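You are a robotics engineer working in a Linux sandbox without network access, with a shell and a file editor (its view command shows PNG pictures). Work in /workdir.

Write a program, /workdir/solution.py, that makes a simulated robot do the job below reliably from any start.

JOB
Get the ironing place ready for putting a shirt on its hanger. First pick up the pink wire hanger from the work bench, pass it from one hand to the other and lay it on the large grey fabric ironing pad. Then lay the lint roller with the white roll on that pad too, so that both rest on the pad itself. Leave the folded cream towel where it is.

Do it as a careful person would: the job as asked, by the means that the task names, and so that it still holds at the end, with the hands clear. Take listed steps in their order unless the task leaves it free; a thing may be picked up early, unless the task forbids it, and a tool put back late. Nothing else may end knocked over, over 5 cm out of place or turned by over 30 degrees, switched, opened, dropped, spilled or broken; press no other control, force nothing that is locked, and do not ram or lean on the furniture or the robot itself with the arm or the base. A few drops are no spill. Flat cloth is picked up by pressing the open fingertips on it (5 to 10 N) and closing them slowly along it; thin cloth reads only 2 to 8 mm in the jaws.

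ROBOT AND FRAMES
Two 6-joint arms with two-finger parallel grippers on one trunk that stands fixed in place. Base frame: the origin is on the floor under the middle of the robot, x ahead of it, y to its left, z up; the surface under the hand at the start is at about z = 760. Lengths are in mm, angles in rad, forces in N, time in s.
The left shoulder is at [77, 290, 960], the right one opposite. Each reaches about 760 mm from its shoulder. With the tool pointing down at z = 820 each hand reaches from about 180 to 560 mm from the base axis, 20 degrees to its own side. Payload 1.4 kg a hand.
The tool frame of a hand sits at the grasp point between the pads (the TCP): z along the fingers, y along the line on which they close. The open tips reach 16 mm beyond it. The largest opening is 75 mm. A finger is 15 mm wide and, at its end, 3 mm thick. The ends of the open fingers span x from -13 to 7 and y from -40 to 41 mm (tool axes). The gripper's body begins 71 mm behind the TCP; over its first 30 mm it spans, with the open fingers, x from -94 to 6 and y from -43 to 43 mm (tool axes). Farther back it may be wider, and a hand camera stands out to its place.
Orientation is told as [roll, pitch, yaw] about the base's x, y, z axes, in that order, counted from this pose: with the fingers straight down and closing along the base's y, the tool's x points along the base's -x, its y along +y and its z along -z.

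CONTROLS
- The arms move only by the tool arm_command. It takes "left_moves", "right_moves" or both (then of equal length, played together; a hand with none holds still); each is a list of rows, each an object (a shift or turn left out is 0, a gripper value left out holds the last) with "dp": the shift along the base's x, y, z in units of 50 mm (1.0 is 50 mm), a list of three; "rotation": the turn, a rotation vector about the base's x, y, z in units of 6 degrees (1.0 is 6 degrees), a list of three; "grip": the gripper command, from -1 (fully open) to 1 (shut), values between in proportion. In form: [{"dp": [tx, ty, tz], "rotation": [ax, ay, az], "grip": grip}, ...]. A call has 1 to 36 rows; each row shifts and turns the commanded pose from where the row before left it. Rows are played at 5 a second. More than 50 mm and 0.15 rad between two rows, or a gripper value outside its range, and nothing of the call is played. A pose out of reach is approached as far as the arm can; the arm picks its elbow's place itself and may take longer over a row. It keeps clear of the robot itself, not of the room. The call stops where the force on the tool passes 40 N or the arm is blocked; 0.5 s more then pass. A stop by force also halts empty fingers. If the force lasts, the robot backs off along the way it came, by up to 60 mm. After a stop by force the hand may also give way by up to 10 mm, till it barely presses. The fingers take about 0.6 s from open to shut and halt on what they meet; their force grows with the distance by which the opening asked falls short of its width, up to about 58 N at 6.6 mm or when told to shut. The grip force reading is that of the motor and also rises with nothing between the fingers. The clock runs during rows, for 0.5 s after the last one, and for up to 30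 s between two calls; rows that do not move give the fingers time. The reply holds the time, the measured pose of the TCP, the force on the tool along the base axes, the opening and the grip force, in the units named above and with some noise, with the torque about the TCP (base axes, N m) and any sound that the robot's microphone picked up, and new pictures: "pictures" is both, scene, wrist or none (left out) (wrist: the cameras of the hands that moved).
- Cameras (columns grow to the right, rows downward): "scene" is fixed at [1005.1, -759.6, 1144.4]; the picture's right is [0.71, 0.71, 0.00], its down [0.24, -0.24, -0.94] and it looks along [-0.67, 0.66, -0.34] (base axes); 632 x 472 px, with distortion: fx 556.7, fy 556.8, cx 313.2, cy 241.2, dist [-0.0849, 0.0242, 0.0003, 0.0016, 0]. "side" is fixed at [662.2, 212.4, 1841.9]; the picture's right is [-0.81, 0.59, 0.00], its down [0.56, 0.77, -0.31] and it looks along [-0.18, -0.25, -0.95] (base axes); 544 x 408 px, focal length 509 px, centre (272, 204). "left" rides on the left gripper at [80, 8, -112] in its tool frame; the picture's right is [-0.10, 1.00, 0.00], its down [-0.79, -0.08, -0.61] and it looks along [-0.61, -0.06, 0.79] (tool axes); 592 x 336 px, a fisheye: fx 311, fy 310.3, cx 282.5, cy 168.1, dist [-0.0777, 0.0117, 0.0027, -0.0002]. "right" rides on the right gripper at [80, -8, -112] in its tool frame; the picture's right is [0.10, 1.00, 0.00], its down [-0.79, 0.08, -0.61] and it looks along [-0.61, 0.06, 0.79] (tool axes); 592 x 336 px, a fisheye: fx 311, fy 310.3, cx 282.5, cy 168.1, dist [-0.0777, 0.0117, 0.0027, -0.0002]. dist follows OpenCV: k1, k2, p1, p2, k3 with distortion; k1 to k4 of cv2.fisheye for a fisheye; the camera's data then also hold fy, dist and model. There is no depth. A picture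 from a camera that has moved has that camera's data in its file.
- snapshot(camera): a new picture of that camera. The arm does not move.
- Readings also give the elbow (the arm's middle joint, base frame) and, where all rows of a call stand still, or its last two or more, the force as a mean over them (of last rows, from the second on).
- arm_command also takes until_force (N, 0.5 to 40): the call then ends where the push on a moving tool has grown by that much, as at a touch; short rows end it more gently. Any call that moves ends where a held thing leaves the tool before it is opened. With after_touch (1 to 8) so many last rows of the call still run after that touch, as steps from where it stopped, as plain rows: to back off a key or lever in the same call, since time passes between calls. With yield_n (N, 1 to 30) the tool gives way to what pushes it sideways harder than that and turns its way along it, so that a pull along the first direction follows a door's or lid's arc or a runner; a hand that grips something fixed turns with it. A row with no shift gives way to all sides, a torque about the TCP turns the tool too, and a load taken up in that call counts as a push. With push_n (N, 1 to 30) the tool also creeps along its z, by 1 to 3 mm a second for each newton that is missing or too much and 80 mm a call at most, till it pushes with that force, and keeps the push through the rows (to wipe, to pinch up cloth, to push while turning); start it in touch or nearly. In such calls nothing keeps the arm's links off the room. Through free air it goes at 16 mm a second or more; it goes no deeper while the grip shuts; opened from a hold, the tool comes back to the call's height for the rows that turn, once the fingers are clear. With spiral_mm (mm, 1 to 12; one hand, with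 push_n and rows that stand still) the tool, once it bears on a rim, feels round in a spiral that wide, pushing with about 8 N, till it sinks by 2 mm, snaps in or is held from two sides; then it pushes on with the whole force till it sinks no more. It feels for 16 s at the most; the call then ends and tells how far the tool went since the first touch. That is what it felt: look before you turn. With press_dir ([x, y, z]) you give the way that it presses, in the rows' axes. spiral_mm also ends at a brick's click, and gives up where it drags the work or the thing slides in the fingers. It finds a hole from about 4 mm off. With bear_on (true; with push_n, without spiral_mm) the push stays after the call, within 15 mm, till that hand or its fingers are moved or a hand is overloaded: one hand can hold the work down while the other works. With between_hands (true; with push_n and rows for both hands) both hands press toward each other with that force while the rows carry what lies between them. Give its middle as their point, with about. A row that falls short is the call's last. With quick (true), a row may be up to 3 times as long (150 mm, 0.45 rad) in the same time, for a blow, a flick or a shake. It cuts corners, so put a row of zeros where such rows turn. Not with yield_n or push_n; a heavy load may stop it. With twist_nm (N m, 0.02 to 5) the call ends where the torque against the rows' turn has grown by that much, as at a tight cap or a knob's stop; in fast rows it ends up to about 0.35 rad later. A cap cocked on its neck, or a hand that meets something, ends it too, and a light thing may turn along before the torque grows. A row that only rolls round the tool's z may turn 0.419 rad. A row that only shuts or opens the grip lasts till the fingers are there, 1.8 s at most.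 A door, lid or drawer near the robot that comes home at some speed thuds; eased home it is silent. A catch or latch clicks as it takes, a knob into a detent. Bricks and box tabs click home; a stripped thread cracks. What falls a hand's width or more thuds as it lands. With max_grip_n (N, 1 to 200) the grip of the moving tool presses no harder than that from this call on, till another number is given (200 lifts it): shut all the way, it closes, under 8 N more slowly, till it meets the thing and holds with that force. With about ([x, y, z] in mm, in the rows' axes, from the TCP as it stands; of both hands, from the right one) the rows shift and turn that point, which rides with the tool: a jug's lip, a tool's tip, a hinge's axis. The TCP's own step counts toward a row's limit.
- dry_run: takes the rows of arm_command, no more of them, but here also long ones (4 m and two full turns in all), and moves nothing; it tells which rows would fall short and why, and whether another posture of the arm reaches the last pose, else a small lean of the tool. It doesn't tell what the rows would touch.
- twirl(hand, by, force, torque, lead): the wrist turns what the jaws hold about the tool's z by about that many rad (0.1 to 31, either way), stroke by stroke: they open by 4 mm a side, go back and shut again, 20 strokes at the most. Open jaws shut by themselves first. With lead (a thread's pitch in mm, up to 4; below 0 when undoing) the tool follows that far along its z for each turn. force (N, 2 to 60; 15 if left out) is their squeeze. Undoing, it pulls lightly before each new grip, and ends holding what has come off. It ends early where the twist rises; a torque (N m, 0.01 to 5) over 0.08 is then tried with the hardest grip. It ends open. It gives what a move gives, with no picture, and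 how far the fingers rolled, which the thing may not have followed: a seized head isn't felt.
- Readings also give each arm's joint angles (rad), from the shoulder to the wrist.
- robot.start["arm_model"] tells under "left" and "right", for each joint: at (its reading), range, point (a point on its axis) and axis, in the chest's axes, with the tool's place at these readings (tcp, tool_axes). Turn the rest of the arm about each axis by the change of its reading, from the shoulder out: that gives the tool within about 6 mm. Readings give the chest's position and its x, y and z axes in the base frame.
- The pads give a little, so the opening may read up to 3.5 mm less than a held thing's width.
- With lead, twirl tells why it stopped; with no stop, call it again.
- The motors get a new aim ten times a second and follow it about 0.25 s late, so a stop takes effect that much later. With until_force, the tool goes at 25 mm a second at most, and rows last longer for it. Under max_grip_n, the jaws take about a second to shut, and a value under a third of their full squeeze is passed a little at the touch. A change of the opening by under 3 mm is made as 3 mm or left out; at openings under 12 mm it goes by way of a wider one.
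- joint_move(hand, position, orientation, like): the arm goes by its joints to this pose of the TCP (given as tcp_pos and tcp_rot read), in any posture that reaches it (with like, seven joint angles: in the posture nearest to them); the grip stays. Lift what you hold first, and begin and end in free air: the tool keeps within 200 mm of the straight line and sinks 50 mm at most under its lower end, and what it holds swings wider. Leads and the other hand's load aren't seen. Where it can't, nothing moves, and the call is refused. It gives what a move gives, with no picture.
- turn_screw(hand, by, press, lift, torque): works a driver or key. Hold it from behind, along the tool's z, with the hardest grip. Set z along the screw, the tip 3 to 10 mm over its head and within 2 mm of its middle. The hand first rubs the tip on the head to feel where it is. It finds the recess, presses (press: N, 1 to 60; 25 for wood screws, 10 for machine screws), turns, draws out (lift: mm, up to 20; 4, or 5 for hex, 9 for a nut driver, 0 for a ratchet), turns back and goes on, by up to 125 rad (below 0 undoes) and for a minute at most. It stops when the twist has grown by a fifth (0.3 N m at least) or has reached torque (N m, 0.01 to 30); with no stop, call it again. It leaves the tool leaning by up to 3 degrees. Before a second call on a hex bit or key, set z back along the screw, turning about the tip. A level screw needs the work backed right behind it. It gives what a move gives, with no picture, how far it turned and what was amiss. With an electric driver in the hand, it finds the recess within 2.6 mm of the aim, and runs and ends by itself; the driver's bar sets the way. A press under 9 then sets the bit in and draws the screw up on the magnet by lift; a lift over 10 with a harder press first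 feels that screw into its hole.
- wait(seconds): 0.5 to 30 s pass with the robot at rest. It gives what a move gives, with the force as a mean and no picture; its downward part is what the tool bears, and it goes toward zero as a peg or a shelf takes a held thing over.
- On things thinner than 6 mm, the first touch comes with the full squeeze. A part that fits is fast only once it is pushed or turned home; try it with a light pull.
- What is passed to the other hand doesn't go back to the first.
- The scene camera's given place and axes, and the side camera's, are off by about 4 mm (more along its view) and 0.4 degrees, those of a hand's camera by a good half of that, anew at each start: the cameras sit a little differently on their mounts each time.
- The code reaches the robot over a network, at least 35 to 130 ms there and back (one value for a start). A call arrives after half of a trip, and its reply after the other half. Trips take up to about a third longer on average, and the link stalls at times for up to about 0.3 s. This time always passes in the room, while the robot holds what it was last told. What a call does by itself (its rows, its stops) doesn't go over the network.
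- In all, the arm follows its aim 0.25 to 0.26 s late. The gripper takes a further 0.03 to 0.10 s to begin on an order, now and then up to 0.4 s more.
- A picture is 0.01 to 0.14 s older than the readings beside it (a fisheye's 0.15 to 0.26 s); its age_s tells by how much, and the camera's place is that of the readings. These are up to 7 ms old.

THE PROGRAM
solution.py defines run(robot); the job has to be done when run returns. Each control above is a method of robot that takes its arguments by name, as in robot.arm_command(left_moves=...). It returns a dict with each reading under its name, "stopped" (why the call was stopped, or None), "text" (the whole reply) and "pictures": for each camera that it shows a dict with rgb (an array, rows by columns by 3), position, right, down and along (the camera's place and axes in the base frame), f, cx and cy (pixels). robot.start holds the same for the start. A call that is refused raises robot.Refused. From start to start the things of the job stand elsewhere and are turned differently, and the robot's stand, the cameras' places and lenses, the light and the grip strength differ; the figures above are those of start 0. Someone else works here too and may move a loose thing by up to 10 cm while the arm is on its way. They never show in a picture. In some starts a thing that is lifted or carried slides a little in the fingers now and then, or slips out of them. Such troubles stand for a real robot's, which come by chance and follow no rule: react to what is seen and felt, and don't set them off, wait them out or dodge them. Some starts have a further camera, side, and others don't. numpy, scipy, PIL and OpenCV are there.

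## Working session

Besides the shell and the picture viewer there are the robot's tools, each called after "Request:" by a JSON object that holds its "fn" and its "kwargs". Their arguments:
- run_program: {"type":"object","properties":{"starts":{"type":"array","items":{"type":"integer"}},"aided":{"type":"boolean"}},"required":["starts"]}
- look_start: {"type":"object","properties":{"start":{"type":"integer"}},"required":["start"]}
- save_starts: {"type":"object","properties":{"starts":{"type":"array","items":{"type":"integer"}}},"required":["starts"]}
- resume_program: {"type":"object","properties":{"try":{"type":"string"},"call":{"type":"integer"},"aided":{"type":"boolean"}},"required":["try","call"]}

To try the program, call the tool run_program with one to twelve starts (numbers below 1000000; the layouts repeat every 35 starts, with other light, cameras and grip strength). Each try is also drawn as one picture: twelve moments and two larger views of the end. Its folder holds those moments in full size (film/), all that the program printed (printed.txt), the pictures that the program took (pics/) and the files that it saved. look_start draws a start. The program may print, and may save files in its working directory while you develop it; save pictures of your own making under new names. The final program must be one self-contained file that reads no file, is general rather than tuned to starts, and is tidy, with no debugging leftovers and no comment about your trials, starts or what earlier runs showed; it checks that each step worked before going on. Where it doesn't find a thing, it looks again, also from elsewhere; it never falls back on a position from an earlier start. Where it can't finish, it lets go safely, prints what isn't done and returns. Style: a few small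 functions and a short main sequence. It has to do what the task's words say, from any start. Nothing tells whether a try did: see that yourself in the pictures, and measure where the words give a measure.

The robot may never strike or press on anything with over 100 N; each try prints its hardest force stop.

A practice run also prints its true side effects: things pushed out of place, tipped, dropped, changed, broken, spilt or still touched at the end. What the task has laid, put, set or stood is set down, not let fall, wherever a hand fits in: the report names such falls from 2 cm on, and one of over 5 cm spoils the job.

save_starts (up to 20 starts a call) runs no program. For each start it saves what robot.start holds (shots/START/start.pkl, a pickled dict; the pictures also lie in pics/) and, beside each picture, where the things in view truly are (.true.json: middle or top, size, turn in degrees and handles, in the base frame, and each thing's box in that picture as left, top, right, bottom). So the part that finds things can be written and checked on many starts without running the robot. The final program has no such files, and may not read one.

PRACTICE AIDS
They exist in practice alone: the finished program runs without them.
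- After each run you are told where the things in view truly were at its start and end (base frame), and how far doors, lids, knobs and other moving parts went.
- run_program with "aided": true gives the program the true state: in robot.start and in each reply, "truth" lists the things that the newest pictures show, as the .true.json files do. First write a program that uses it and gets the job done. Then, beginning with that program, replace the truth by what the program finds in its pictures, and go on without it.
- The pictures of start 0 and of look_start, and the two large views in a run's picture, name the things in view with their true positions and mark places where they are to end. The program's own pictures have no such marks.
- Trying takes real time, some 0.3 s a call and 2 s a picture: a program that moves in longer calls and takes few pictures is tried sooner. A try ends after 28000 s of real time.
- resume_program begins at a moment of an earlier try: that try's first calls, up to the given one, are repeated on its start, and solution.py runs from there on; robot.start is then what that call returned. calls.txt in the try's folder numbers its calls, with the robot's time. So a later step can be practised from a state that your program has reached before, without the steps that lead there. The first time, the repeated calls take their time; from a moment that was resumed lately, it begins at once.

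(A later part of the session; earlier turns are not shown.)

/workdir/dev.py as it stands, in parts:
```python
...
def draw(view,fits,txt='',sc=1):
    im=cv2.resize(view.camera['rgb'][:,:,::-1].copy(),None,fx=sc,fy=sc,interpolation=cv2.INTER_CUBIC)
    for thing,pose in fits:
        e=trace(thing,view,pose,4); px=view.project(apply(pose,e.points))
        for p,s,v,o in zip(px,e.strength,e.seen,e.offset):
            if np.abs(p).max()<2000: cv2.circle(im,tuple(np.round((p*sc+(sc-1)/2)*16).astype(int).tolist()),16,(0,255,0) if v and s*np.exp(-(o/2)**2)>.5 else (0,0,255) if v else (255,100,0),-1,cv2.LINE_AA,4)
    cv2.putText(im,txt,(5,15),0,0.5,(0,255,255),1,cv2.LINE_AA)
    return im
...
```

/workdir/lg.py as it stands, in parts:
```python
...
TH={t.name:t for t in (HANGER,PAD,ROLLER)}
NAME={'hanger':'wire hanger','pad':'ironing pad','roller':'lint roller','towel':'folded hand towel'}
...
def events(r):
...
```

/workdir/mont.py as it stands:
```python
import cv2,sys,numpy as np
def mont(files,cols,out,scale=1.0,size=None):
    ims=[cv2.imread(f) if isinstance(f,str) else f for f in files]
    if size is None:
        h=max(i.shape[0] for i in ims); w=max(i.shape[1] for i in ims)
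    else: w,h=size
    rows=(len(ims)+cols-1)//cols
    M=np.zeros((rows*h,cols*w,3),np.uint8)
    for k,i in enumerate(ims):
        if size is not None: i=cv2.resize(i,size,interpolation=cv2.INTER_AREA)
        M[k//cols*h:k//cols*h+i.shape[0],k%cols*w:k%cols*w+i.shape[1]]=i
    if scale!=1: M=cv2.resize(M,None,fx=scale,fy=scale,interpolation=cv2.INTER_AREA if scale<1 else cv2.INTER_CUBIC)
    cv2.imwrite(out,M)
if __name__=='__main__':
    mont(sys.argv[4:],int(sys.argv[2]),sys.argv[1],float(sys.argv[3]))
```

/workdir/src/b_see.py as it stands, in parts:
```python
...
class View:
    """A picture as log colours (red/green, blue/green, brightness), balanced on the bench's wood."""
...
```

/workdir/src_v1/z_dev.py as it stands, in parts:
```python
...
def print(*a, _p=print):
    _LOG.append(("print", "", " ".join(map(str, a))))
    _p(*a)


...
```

Request:
{"fn": "run_program", "kwargs": {"starts": [38,41,73,88,59,60,66,54], "aided": true}}

```text
start 38: the program ran to its end; ended at 99 s after 67 calls; force stops 0; side effects: none; picture: runs/014_start38/film.png
truly, at the start (base frame, mm): wire hanger middle [484.0, -100.0, 818.0], turned 90.0 degrees; ironing pad middle [370.0, 330.0, 767.0], turned 90.0 degrees; lint roller middle [207.0, -111.0, 786.0], turned -81.0 degrees; iron cord middle [487.0, 571.0, 916.0]; folded hand towel middle [395.0, -91.0, 787.0], turned 90.0 degrees; right bench drawer middle [313.0, -623.0, 632.0], slid to 0.0 (shut 0.0, open 330.0); bench light switch rocker middle [180.0, 595.0, 1243.0], turned to 7.0 degrees (shut -7.0, open 7.0)
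truly, at the end (base frame, mm): wire hanger middle [413.0, 372.0, 776.0], turned 123.0 degrees; ironing pad middle [370.0, 330.0, 767.0], turned 90.0 degrees; lint roller middle [288.0, 275.0, 800.0], turned -62.0 degrees; iron cord middle [487.0, 571.0, 916.0]; right bench drawer middle [313.0, -623.0, 632.0], slid to 0.0 (shut 0.0, open 330.0); bench light switch rocker middle [180.0, 595.0, 1243.0], turned to 7.0 degrees (shut -7.0, open 7.0)
truly, parts that move: right bench drawer slides from 0 (shut) to 330 (open) mm: 0 at the start, 0 to 0 on the way, 0 at the end; bench light switch rocker turns from -7 (shut) to 7 (open) degrees: 7 at the start, 7 to 7 on the way, 7 at the end
Done.

start 41: the program ran to its end; ended at 122 s after 80 calls; force stops 0; side effects: none; picture: runs/014_start41/film.png
truly, at the start (base frame, mm): wire hanger middle [634.0, -200.0, 818.0], turned 90.0 degrees; ironing pad middle [520.0, 230.0, 767.0], turned 90.0 degrees; lint roller middle [392.0, -125.0, 786.0], turned -94.0 degrees; bench light switch rocker middle [330.0, 495.0, 1243.0], turned to 7.0 degrees (shut -7.0, open 7.0); folded hand towel middle [545.0, -191.0, 787.0], turned 90.0 degrees; left bench drawer middle [462.0, 184.0, 632.0], slid to 0.0 (shut 0.0, open 330.0); middle bench drawer middle [463.0, -270.0, 632.0], slid to 0.0 (shut 0.0, open 330.0)
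truly, at the end (base frame, mm): wire hanger middle [572.0, 275.0, 776.0], turned 123.0 degrees; ironing pad middle [520.0, 230.0, 767.0], turned 90.0 degrees; lint roller middle [470.0, 165.0, 800.0], turned -62.0 degrees; bench light switch rocker middle [330.0, 495.0, 1243.0], turned to 7.0 degrees (shut -7.0, open 7.0); door handle middle [-57.0, 532.0, 1000.0], turned to -0.0 degrees (shut 0.0, open 40.0); left bench drawer middle [462.0, 184.0, 632.0], slid to 0.0 (shut 0.0, open 330.0)
truly, parts that move: bench light switch rocker turns from -7 (shut) to 7 (open) degrees: 7 at the start, 7 to 7 on the way, 7 at the end; left bench drawer slides from 0 (shut) to 330 (open) mm: 0 at the start, 0 to 0 on the way, 0 at the end; middle bench drawer slides from 0 (shut) to 330 (open) mm: 0 at the start, 0 to 0 on the way, 0 at the end; door handle turns from 0 (shut) to 40 (open) degrees: -0 at the start, -0 to -0 on the way, -0 at the end; right bench drawer slides from 0 (shut) to 330 (open) mm: 0 at the start, 0 to 0 on the way, 0 at the end
Done.

start 73: the program ran to its end; ended at 103 s after 69 calls; force stops 0; side effects: none; picture: runs/014_start73/film.png
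truly, at the start (base frame, mm): wire hanger middle [484.0, -100.0, 818.0], turned 90.0 degrees; ironing pad middle [370.0, 330.0, 767.0], turned 90.0 degrees; lint roller middle [207.0, -111.0, 786.0], turned -81.0 degrees; iron cord middle [487.0, 571.0, 916.0]; folded hand towel middle [395.0, -91.0, 787.0], turned 90.0 degrees
truly, at the end (base frame, mm): wire hanger middle [412.0, 374.0, 776.0], turned 123.0 degrees; ironing pad middle [370.0, 330.0, 767.0], turned 90.0 degrees; lint roller middle [288.0, 276.0, 800.0], turned -62.0 degrees; iron cord middle [487.0, 571.0, 916.0]; bench light switch rocker middle [180.0, 595.0, 1243.0], turned to 7.0 degrees (shut -7.0, open 7.0)
truly, parts that move: bench light switch rocker turns from -7 (shut) to 7 (open) degrees: 7 at the start, 7 to 7 on the way, 7 at the end
Done.

start 88: the program ran to its end; ended at 154 s after 149 calls; force stops 0; side effects: none; picture: runs/014_start88/film.png
truly, at the start (base frame, mm): wire hanger middle [484.0, -250.0, 818.0], turned 90.0 degrees; ironing pad middle [370.0, 180.0, 767.0], turned 90.0 degrees; lint roller middle [207.0, -185.0, 786.0], turned 91.0 degrees; folded hand towel middle [395.0, -241.0, 787.0], turned 90.0 degrees; iron cord middle [487.0, 421.0, 916.0]; bench light switch rocker middle [180.0, 445.0, 1243.0], turned to 7.0 degrees (shut -7.0, open 7.0)
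truly, at the end (base frame, mm): wire hanger middle [415.0, 225.0, 776.0], turned 123.0 degrees; ironing pad middle [370.0, 180.0, 767.0], turned 90.0 degrees; lint roller middle [301.0, 107.0, 800.0], turned 117.0 degrees; iron cord middle [487.0, 421.0, 916.0]; bench light switch rocker middle [180.0, 445.0, 1243.0], turned to 7.0 degrees (shut -7.0, open 7.0); folded hand towel middle [395.0, -241.0, 787.0], turned 90.0 degrees; iron plug middle [430.0, 448.0, 1300.0], turned 0.0 degrees
truly, parts that move: bench light switch rocker turns from -7 (shut) to 7 (open) degrees: 7 at the start, 7 to 7 on the way, 7 at the end
Done.

start 59: the program ran to its end; ended at 101 s after 69 calls; force stops 0; side effects: none; picture: runs/014_start59/film.png
truly, at the start (base frame, mm): wire hanger middle [484.0, -200.0, 818.0], turned 90.0 degrees; ironing pad middle [370.0, 230.0, 767.0], turned 90.0 degrees; lint roller middle [213.0, -117.0, 786.0], turned 79.0 degrees; iron cord middle [487.0, 471.0, 916.0]; folded hand towel middle [395.0, -191.0, 787.0], turned 90.0 degrees
truly, at the end (base frame, mm): wire hanger middle [418.0, 274.0, 776.0], turned 123.0 degrees; ironing pad middle [370.0, 230.0, 767.0], turned 90.0 degrees; lint roller middle [308.0, 153.0, 800.0], turned 118.0 degrees; iron cord middle [487.0, 471.0, 916.0]; bench light switch rocker middle [180.0, 495.0, 1243.0], turned to 7.0 degrees (shut -7.0, open 7.0); folded hand towel middle [395.0, -191.0, 787.0], turned 90.0 degrees; iron plug middle [430.0, 498.0, 1300.0], turned 0.0 degrees
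truly, parts that move: bench light switch rocker turns from -7 (shut) to 7 (open) degrees: 7 at the start, 7 to 7 on the way, 7 at the end
Done.

start 60: the program ran to its end; ended at 105 s after 70 calls; force stops 0; side effects: none; picture: runs/014_start60/film.png
truly, at the start (base frame, mm): wire hanger middle [484.0, -150.0, 818.0], turned 90.0 degrees; ironing pad middle [370.0, 280.0, 767.0], turned 90.0 degrees; lint roller middle [221.0, -69.0, 786.0], turned -86.0 degrees; iron cord middle [487.0, 521.0, 916.0]; folded hand towel middle [395.0, -141.0, 787.0], turned 90.0 degrees; right bench drawer middle [313.0, -673.0, 632.0], slid to 0.0 (shut 0.0, open 330.0)
truly, at the end (base frame, mm): wire hanger middle [414.0, 320.0, 776.0], turned 123.0 degrees; ironing pad middle [370.0, 280.0, 767.0], turned 90.0 degrees; lint roller middle [285.0, 220.0, 800.0], turned -63.0 degrees; iron cord middle [487.0, 521.0, 916.0]; bench light switch rocker middle [180.0, 545.0, 1243.0], turned to 7.0 degrees (shut -7.0, open 7.0); folded hand towel middle [395.0, -141.0, 787.0], turned 90.0 degrees; right bench drawer middle [313.0, -673.0, 632.0], slid to 0.0 (shut 0.0, open 330.0); iron plug middle [430.0, 548.0, 1300.0], turned 0.0 degrees
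truly, parts that move: right bench drawer slides from 0 (shut) to 330 (open) mm: 0 at the start, 0 to 0 on the way, 0 at the end; bench light switch rocker turns from -7 (shut) to 7 (open) degrees: 7 at the start, 7 to 7 on the way, 7 at the end
Done.

start 66: the program ran to its end; ended at 102 s after 69 calls; force stops 0; side effects: none; picture: runs/014_start66/film.png
truly, at the start (base frame, mm): wire hanger middle [534.0, -250.0, 818.0], turned 90.0 degrees; ironing pad middle [420.0, 180.0, 767.0], turned 90.0 degrees; lint roller middle [271.0, -202.0, 786.0], turned 108.0 degrees; folded hand towel middle [445.0, -241.0, 787.0], turned 90.0 degrees; left bench drawer middle [362.0, 133.0, 632.0], slid to 0.0 (shut 0.0, open 330.0); middle bench drawer middle [363.0, -320.0, 632.0], slid to 0.0 (shut 0.0, open 330.0); iron cord middle [537.0, 421.0, 916.0]; bench light switch rocker middle [230.0, 445.0, 1243.0], turned to 7.0 degrees (shut -7.0, open 7.0)
truly, at the end (base frame, mm): wire hanger middle [462.0, 225.0, 776.0], turned 124.0 degrees; ironing pad middle [420.0, 180.0, 767.0], turned 90.0 degrees; lint roller middle [350.0, 110.0, 800.0], turned 117.0 degrees; bench light switch rocker middle [230.0, 445.0, 1243.0], turned to 7.0 degrees (shut -7.0, open 7.0); iron cord middle [537.0, 421.0, 916.0]; folded hand towel middle [445.0, -241.0, 787.0], turned 90.0 degrees; middle bench drawer middle [363.0, -320.0, 632.0], slid to 0.0 (shut 0.0, open 330.0); left bench drawer middle [362.0, 133.0, 632.0], slid to 0.0 (shut 0.0, open 330.0); iron plug middle [480.0, 448.0, 1300.0], turned 0.0 degrees; door handle middle [-157.0, 482.0, 1000.0], turned to -0.0 degrees (shut 0.0, open 40.0)
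truly, parts that move: left bench drawer slides from 0 (shut) to 330 (open) mm: 0 at the start, 0 to 0 on the way, 0 at the end; middle bench drawer slides from 0 (shut) to 330 (open) mm: 0 at the start, 0 to 0 on the way, 0 at the end; bench light switch rocker turns from -7 (shut) to 7 (open) degrees: 7 at the start, 7 to 7 on the way, 7 at the end; door handle turns from 0 (shut) to 40 (open) degrees: -0 at the start, -0 to -0 on the way, -0 at the end
Done.

start 54: the program ran to its end; ended at 153 s after 98 calls; force stops 0; side effects: none; picture: runs/014_start54/film.png
truly, at the start (base frame, mm): wire hanger middle [534.0, -250.0, 818.0], turned 90.0 degrees; ironing pad middle [420.0, 180.0, 767.0], turned 90.0 degrees; lint roller middle [300.0, -215.0, 786.0], turned 91.0 degrees; left bench drawer middle [362.0, 133.0, 632.0], slid to 0.0 (shut 0.0, open 330.0); folded hand towel middle [445.0, -241.0, 787.0], turned 90.0 degrees; iron cord middle [537.0, 421.0, 916.0]; middle bench drawer middle [363.0, -320.0, 632.0], slid to 0.0 (shut 0.0, open 330.0)
truly, at the end (base frame, mm): wire hanger middle [463.0, 223.0, 776.0], turned 124.0 degrees; ironing pad middle [420.0, 180.0, 767.0], turned 90.0 degrees; lint roller middle [344.0, 114.0, 800.0], turned 116.0 degrees; bench light switch rocker middle [230.0, 445.0, 1243.0], turned to 7.0 degrees (shut -7.0, open 7.0); iron cord middle [537.0, 421.0, 916.0]; folded hand towel middle [445.0, -241.0, 787.0], turned 90.0 degrees; left bench drawer middle [362.0, 133.0, 632.0], slid to 0.0 (shut 0.0, open 330.0); middle bench drawer middle [363.0, -320.0, 632.0], slid to 0.0 (shut 0.0, open 330.0); iron plug middle [480.0, 448.0, 1300.0], turned 0.0 degrees; door handle middle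 [-157.0, 482.0, 1000.0], turned to -0.0 degrees (shut 0.0, open 40.0)
truly, parts that move: left bench drawer slides from 0 (shut) to 330 (open) mm: 0 at the start, 0 to 0 on the way, 0 at the end; middle bench drawer slides from 0 (shut) to 330 (open) mm: 0 at the start, 0 to 0 on the way, 0 at the end; door handle turns from 0 (shut) to 40 (open) degrees: -0 at the start, -0 to -0 on the way, -0 at the end; bench light switch rocker turns from -7 (shut) to 7 (open) degrees: 7 at the start, 7 to 7 on the way, 7 at the end
Setback: the roller slipped out of the left hand.
Done.
```

```bash
cd /workdir && cat > sm.py <<'E'
# compact per-run summary
from lg import *
import os
def summary(r):
    out=[]; mins={}; first={}; nd=0
    for e in events(r):
        d=e.d
        for k in ('wire hanger','lint roller','folded hand towel','ironing pad'):
            if k in e.T: first.setdefault(k,e.T[k]['centre'])
        if e.kind=='dry_run': nd+=1
        if e.kind=='grip': out.append(f"{e.n}:{d['hand'][0].upper()}({d['along']:.0f},o{d['opening']},l{d['lean']},r{d['roll']})")
        if e.kind=='arm_command' and e.where.endswith('shut/send'):
            h='left' if 'left_moves' in e.k else 'right'; out.append(f"w{d[h+'_width']:.1f}")
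        if e.kind=='arm_command' and d['stopped'] and 'straddle' not in e.where: out.append(f"{e.n}:STOP[{e.where.split('/')[-3]}:{d['stopped'][:60]}]")
        if e.kind=='print' and d!='Done.': out.append(f"{e.n}:>>{d[:200]}")
        if e.kind=='fit':
            key=(e.n,d['thing']); o=mins.get(key)
            if o is None or d['score']>o[0]: mins[key]=(d['score'],e.where.split('/')[-2 if 'check_hold' in e.where else -2],e.view[0],d['seen'],e.T.get(NAME[d['thing']],{}).get('tilt'))
    low=[f"{n}:{t[:3]}@{v[2]} {v[0]:.2f}/{v[3]:.2f}" for (n,t),v in mins.items() if v[0]<.72]
    tilt=[v[4] for (n,t),v in mins.items() if t=='roller' and v[1]=='check_hold']
    print(r,'' if any(e.kind=='start' and 'side' in e.d['pictures'] for e in events(r)) else 'NOSIDE',*out,f'dry{nd}','tilt',tilt,'| LOW',*low if low else '-')
for r in sorted(os.listdir('runs')):
    if any(r.startswith(a) for a in sys.argv[1:]): summary(r)
E
python3 sm.py 014
```

```text
014_start38  4:R(-155,o32,l15,r0) w3.6 20:L(30,o32,l15,r0) w3.4 44:L(-40,o72,l15,r20) w50.7 dry9 tilt [] | LOW -
014_start41  4:R(-155,o32,l8,r-10) w2.9 22:L(30,o32,l15,r0) w3.2 51:L(-40,o72,l22,r-20) w50.8 dry9 tilt [] | LOW 66:rol@left 0.71/0.58 68:rol@left 0.71/0.48 68:han@left 0.00/0.00 70:rol@left 0.70/0.57
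014_start54  4:R(-155,o32,l8,r0) w3.5 21:L(30,o32,l15,r0) w3.5 47:L(-40,o72,l30,r0) w50.8 59:STOP[pick_up:stopped in row 5 (left hand): the held thing left the tool; ] 59:>>Setback: the roller slipped out of the left hand. 74:R(-40,o72,l15,r-20) w50.7 dry12 tilt [] | LOW 61:pad@left 0.69/0.51 63:rol@side 0.55/1.00 64:rol@scene 0.31/1.00 66:rol@left 0.43/1.00 67:rol@right 0.20/1.00 69:rol@left 0.32/1.00 88:rol@right 0.70/0.49 94:rol@right 0.53/0.69 95:rol@side 0.61/1.00
014_start59  4:R(-155,o32,l15,r0) w3.5 20:L(30,o32,l15,r0) w3.6 45:L(-40,o72,l15,r20) w50.8 dry9 tilt [] | LOW -
014_start60  5:R(-155,o32,l15,r0) w3.7 21:L(30,o32,l15,r0) w3.3 47:L(-40,o72,l15,r10) w51.1 dry9 tilt [] | LOW 1:pad@side 0.60/1.00 58:rol@left 0.71/0.48
014_start66  4:R(-155,o32,l8,r0) w3.6 20:L(30,o32,l15,r0) w3.6 46:L(-40,o72,l15,r0) w50.7 dry9 tilt [] | LOW -
014_start73  4:R(-155,o32,l15,r0) w3.5 21:L(30,o32,l15,r0) w3.2 46:L(-40,o72,l15,r20) w50.8 dry9 tilt [] | LOW 61:rol@left 0.60/0.48
014_start88  6:R(-155,o32,l15,r10) w3.5 24:L(30,o32,l15,r0) w3.6 49:L(-40,o72,l15,r20) 57:L(-70,o72,l15,r20) 66:L(-40,o72,l15,r20) 124:L(-40,o63,l22,r20) w50.6 dry49 tilt [] | LOW 2:han@side 0.72/1.00
```

```bash
cd /workdir && python3 lg.py b 014_start54 46 99 | cut -c1-170; python3 lg.py b 014_start88 48 140 | cut -c1-170
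```

```text
47   GRIP hand=left along=-40 opening=72 short=0 lean=30 roll=0
49   close_in left roller r45 0.91/0.94 [300 -215 790 h-179] d[-1 -7 4 0 0 1] [300 -215 786 y91 t0]
54   close_in left roller r45 0.80/0.95 [301 -215 790 h-178] d[2 0 0 0 0 0] [300 -215 786 y91 t0]
59 86s pick_up/move/send l n6 [303 -173 858|-1 -29 -88] F[0 1 0] w0.0 stopped in row 5 (left hand): the held thing left the tool; the comman
59   >> Setback: the roller slipped out of the left hand.
61   find left hanger r45 0.00/0.00 [387 171 775 h34] d[0 0 0 0 0 0] [463 223 776 y124 t90]
61   find left hanger r140 0.00/0.00 [387 171 775 h34] d[0 0 0 0 0 0] [463 223 776 y124 t90]
61   find left hanger r560 0.78/1.00 [763 -569 838 h13]  [463 223 776 y124 t90]
61   find left pad r45 0.00/0.00 [420 180 771 h1] d[0 0 0 0 0 0] [420 180 767 y90 t0]
61   find left pad r140 0.06/0.05 [282 71 770 h3] d[-138 -109 -1 0 0 3] [420 180 767 y90 t0]
61   find left pad r560 0.69/0.51 [428 -258 759 h4]  [420 180 767 y90 t0]
62   find side hanger r45 0.09/0.08 [742 -640 841 h-0] d[-21 -71 4 -2 0 -13] [463 223 776 y124 t90]
62   find side hanger r140 0.48/0.53 [649 -582 859 h48] d[-114 -13 21 7 -1 34] [463 223 776 y124 t90]
62   find side hanger r560 0.99/1.00 [389 174 786 h33]  [463 223 776 y124 t90]
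62   find side pad r45 0.96/1.00 [423 185 775 h-0] d[3 6 3 0 0 -1] [420 180 767 y90 t0]
63   find side roller r560 0.55/1.00 [198 80 786 h-138]  [300 -207 786 y92 t0]
64   find scene roller r560 0.31/1.00 [352 -271 799 h39]  [300 -207 786 y92 t0]
66   find left roller r560 0.43/1.00 [535 150 784 h-5]  [300 -207 786 y92 t0]
67   find right roller r560 0.20/1.00 [210 467 765 h178]  [300 -207 786 y92 t0]
69   find left roller r560 0.32/1.00 [463 31 790 h97]  [300 -207 786 y92 t0]
72   find right roller r560 0.92/0.89 [304 -218 795 h-176]  [300 -207 786 y92 t0]
74   GRIP hand=right along=-40 opening=72 short=9 lean=15 roll=-20
76   close_in right roller r45 0.86/0.73 [305 -204 797 h-178] d[1 14 2 1 0 -2] [300 -207 786 y92 t0]
80   close_in right roller r45 0.80/0.73 [302 -202 795 h-178] d[-4 2 -3 0 0 0] [300 -207 786 y92 t0]
86   pick_up right roller r30 0.81/0.51 [293 -203 867 h-178] d[-4 2 -3 1 0 0] [291 -211 861 y90 t1]
86   pick_up right roller r30 0.69/0.52 [294 -197 863 h-177] d[-5 6 -1 0 0 -2] [291 -211 861 y90 t1]
86   pick_up right roller r30 0.73/0.49 [293 -204 873 h-178] d[-3 1 -2 6 0 3] [291 -211 861 y90 t1]
86   pick_up right roller r30 0.52/0.53 [295 -200 854 h-177] d[-6 1 -5 -2 0 -4] [291 -211 861 y90 t1]
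86   pick_up right roller r30 0.50/0.54 [294 -198 875 h178] d[1 7 -7 0 0 2] [291 -211 861 y90 t1]
86   pick_up right roller r30 0.41/0.54 [301 -190 844 h-174] d[-1 8 -10 -1 0 -5] [291 -211 861 y90 t1]
86   pick_up right roller r30 0.47/0.60 [294 -196 879 h178] d[3 8 -8 6 0 4] [291 -211 861 y90 t1]
88   set_down right roller r30 0.70/0.49 [357 112 884 h-154] d[1 -1 1 0 0 0] [358 99 876 y114 t1]
88   set_down right roller r30 0.54/0.51 [357 111 886 h-151] d[0 -5 9 -4 -2 0] [358 99 876 y114 t1]
88   set_down right roller r30 0.63/0.54 [353 118 887 h-154] d[-2 7 -1 0 0 3] [358 99 876 y114 t1]
88   set_down right roller r30 0.40/0.52 [359 115 872 h-150] d[1 -3 0 -1 -1 -2] [358 99 876 y114 t1]
88   set_down right roller r30 0.55/0.49 [355 111 893 h-159] d[2 0 0 1 1 1] [358 99 876 y114 t1]
88   set_down right roller r30 0.38/0.67 [353 136 855 h-147] d[-5 13 -14 -1 0 -3] [358 99 876 y114 t1]
88   set_down right roller r30 0.52/0.61 [352 115 888 h-159] d[1 5 -10 3 1 4] [358 99 876 y114 t1]
88   set_down right hanger r45 0.99/0.31 [388 190 784 h35] d[0 16 -1 3 -3 2] [463 223 776 y124 t90]
94   find right roller r45 0.53/0.69 [361 130 819 h-144] d[4 -3 11 0 0 7] [344 114 800 y116 t35]
94   find right roller r140 0.53/0.69 [361 130 819 h-144] d[4 -3 11 0 0 7] [344 114 800 y116 t35]
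94   find right roller r560 0.45/1.00 [300 234 809 h22]  [344 114 800 y116 t35]
95   find side roller r45 0.61/1.00 [348 183 809 h-142] d[-9 49 2 0 0 9] [344 114 800 y116 t36]
95   find side roller r140 0.56/1.00 [164 182 801 h-111] d[-193 48 -6 -2 -2 40] [344 114 800 y116 t36]
95   find side roller r560 0.59/1.00 [161 176 786 h-65]  [344 114 800 y116 t36]
96   find scene roller r45 0.80/1.00 [355 84 804 h-155] d[-2 -49 -3 0 1 -4] [344 114 800 y116 t36]
96   find scene hanger r45 0.95/1.00 [387 177 773 h34] d[-1 -14 -12 -1 2 -1] [463 223 776 y124 t90]
96   find scene pad r45 0.90/1.00 [419 197 767 h0] d[-3 11 -8 0 0 0] [420 180 767 y90 t0]
98   >> Done.
49   GRIP hand=left along=-40 opening=72 short=9 lean=15 roll=20
51   close_in left roller r45 0.91/0.85 [206 -182 798 h-179] d[-2 -2 11 1 0 1] [207 -185 786 y91 t0]
54   close_in left roller r45 0.85/0.91 [203 -187 794 h-179] d[-3 -5 -3 0 0 0] [207 -185 786 y91 t0]
57   GRIP hand=left along=-70 opening=72 short=9 lean=15 roll=20
59   close_in left roller r45 0.88/1.00 [207 -186 794 h-179] d[5 1 0 0 0 1] [207 -185 786 y91 t0]
63   close_in left roller r45 0.85/1.00 [203 -187 793 h-179] d[-4 0 -1 0 0 0] [207 -185 786 y91 t0]
66   GRIP hand=left along=-40 opening=72 short=9 lean=15 roll=20
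69   close_in left roller r45 0.88/0.83 [204 -187 796 h-179] d[1 0 2 0 0 0] [207 -185 786 y91 t0]
72   close_in left roller r45 0.85/0.88 [202 -187 794 h-179] d[-2 0 -1 0 0 0] [207 -185 786 y91 t0]
124   GRIP hand=left along=-40 opening=63 short=9 lean=22 roll=20
126   close_in left roller r45 0.93/0.87 [207 -185 796 h-179] d[5 3 1 0 0 0] [207 -185 786 y91 t0]
130   close_in left roller r45 0.87/0.93 [202 -187 793 h-179] d[-5 -3 -2 -1 0 0] [207 -185 786 y91 t0]
139   pick_up left roller r30 0.84/0.72 [203 -188 871 h-180] d[-1 -1 0 0 0 0] [208 -185 863 y90 t1]
139   pick_up left roller r30 0.52/0.74 [203 -190 871 h-178] d[-2 -3 -6 2 0 -2] [208 -185 863 y90 t1]
139   pick_up left roller r30 0.83/0.72 [203 -188 871 h-180] d[1 -3 5 -9 0 3] [208 -185 863 y90 t1]
139   pick_up left roller r30 0.43/0.78 [203 -199 871 h-177] d[-4 -11 -13 3 0 -4] [208 -185 863 y90 t1]
139   pick_up left roller r30 0.53/0.65 [199 -186 869 h177] d[0 -4 8 -3 0 2] [208 -185 863 y90 t1]
139   pick_up left roller r30 0.23/0.75 [189 -203 889 h-170] d[-20 -16 -1 0 0 0] [208 -185 863 y90 t1]
139   pick_up left roller r30 0.72/0.63 [203 -188 865 h177] d[5 -10 9 -3 0 5] [208 -185 863 y90 t1]
```

```bash
cd /workdir && python3 lg.py p 014_start54 61 63 64 66 67 69 72 94 95
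```

```text
(no output)
```

View /workdir/v/a.png

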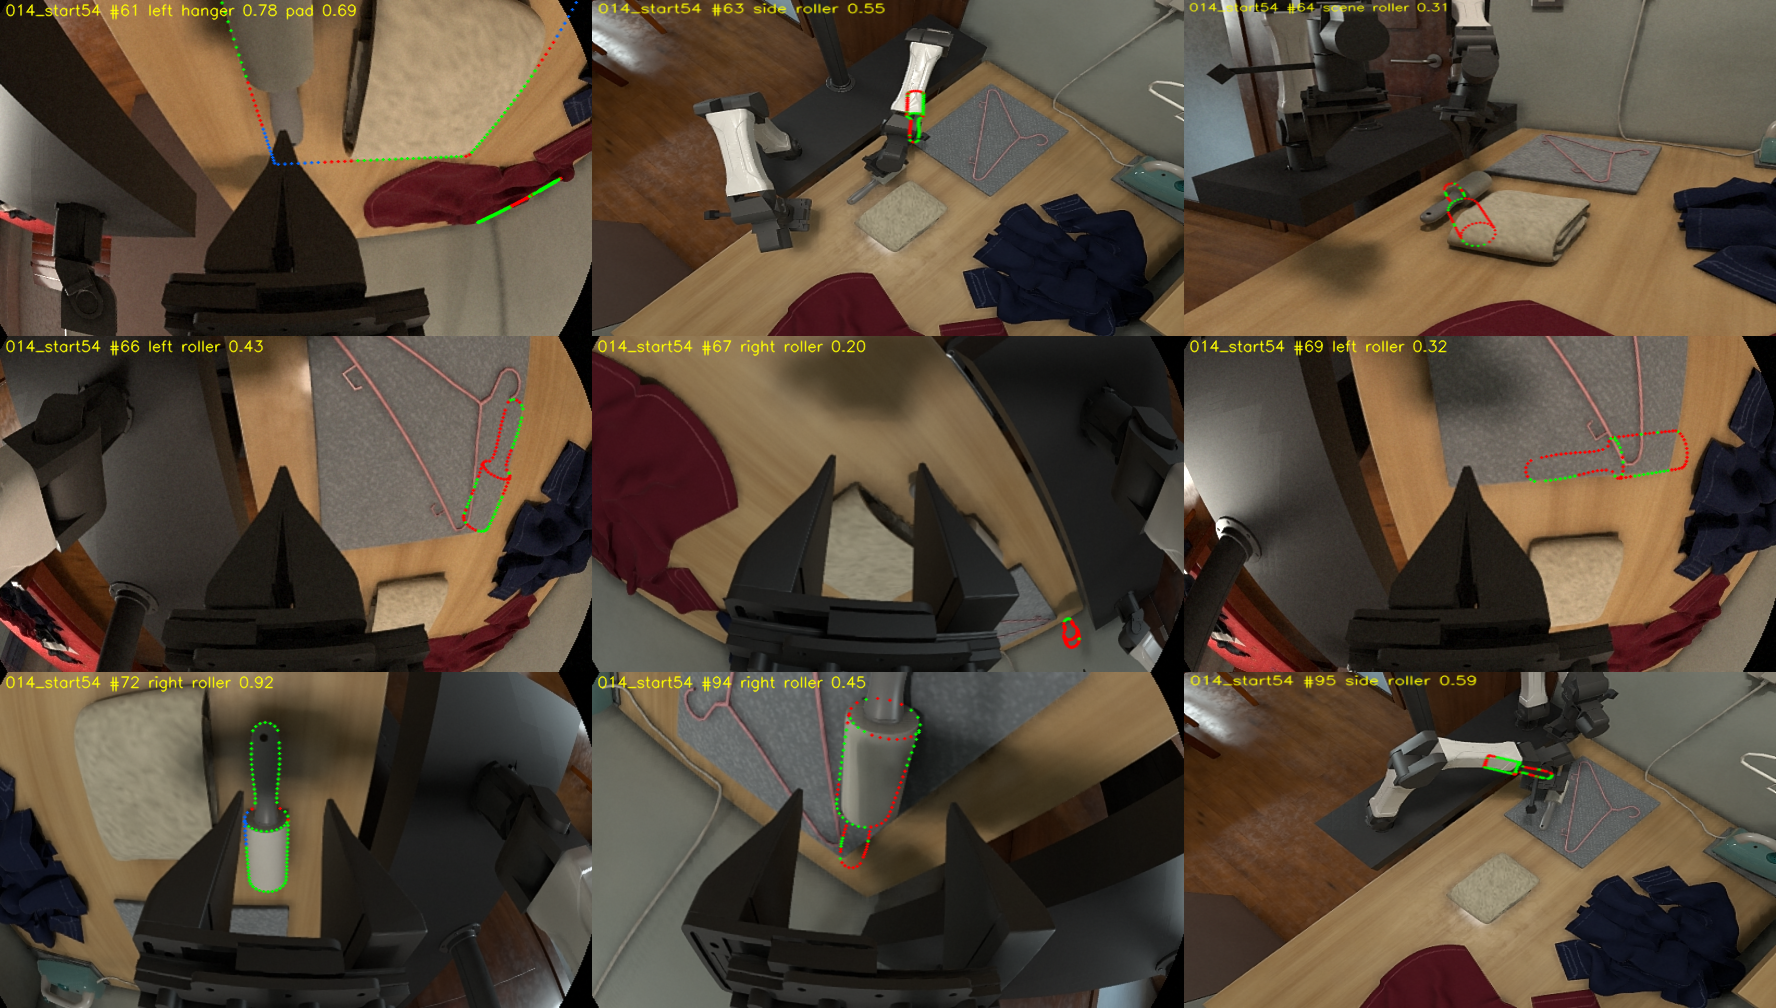

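```bash
cd /workdir && cat > t11.py <<'E'
from lg import *
def best(r,n,t):
    b=None
    for e in events(r):
        if e.kind=='fit' and e.n==n and e.d['thing']==t and (b is None or e.d['score']>b.d['score']): b=e
    return draw(View(*b.view[1:]),[(TH[t],b.d['pose'])],f"{r} #{n} {t} {b.d['score']:.2f}")
L=[best(*(a.split(':')[0],int(a.split(':')[1]),a.split(':')[2])) for a in sys.argv[1:]]
mont(L,3,'/workdir/v/a.png',1,size=(592,380))
E
python3 t11.py 014_start60:1:pad 014_start88:2:hanger 014_start54:94:roller 014_start73:61:roller 014_start41:68:hanger 014_start41:70:roller; python3 lg.py b 014_start41 50 80 | grep -v ' r30 0.[0-6]' | cut -c1-150
```

```text
51   GRIP hand=left along=-40 opening=72 short=9 lean=22 roll=-20
53   close_in left roller r45 0.89/0.78 [385 -142 799 h-8] d[-4 -16 12 -1 0 -4] [392 -125 786 y-94 t0]
57   close_in left roller r45 0.82/0.69 [385 -139 797 h-8] d[0 3 -2 0 0 0] [392 -125 786 y-94 t0]
60 82s pick_up/take/straddle/send l n6 [369 -163 819|21 -20 -105] F[2 -3 0] w71.6 stopped in row 2 (left hand): the force on the tool changed by as mu
61 83s pick_up/take/straddle/send l n5 [369 -165 819|21 -20 -105] F[2 -2 0] w71.6 stopped in row 2 (left hand): the force on the tool changed by as mu
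66   pick_up left roller r30 0.71/0.58 [375 -148 884 h-5] d[-9 -12 4 -1 -1 -1] [382 -126 862 y-90 t2]
68   set_down left roller r30 0.71/0.80 [435 181 894 h32] d[6 -3 -2 1 1 2] [429 191 869 y-62 t10]
68   set_down left roller r30 0.71/0.48 [419 199 903 h37] d[-8 16 4 1 0 3] [429 191 869 y-62 t10]
68   set_down left hanger r45 0.00/0.00 [498 224 783 h29] d[0 0 0 0 0 0] [572 275 776 y123 t90]
68   set_down left hanger r140 0.00/0.00 [498 224 783 h29] d[0 0 0 0 0 0] [572 275 776 y123 t90]
68   set_down left hanger r560 0.00/0.00 [161 548 770 h-40]  [572 275 776 y123 t90]
70   set_down left roller r30 0.70/0.57 [451 161 869 h7] d[1 -13 -3 -8 -1 -4] [451 159 859 y-75 t36]
70   set_down left hanger r45 0.01/0.06 [544 206 790 h24] d[46 -18 7 -1 -1 -5] [572 275 776 y123 t90]
70   set_down left hanger r140 0.03/0.20 [331 238 769 h-12] d[-167 15 -14 3 0 -41] [572 275 776 y123 t90]
70   set_down left hanger r560 0.95/0.40 [756 -463 814 h57]  [572 275 776 y123 t90]
72   set_down left roller r30 0.77/0.62 [437 185 878 h22] d[0 -1 -2 -1 0 0] [437 191 871 y-64 t6]
72   set_down left roller r30 0.75/0.63 [437 185 877 h22] d[-3 1 1 6 2 4] [437 191 871 y-64 t6]
72   set_down left hanger r45 0.93/0.28 [515 202 781 h30] d[17 -22 -2 1 1 1] [572 275 776 y123 t90]
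78   find left roller r45 0.77/0.71 [462 164 815 h25] d[-4 7 10 -2 -1 1] [470 165 800 y-62 t0]
78   find left hanger r45 0.99/0.33 [521 193 777 h30] d[6 -9 -3 0 0 0] [572 275 776 y123 t90]
78   find left pad r45 0.87/0.42 [526 216 786 h-4] d[2 -12 5 0 0 1] [520 230 767 y90 t0]
80   >> Done.
```

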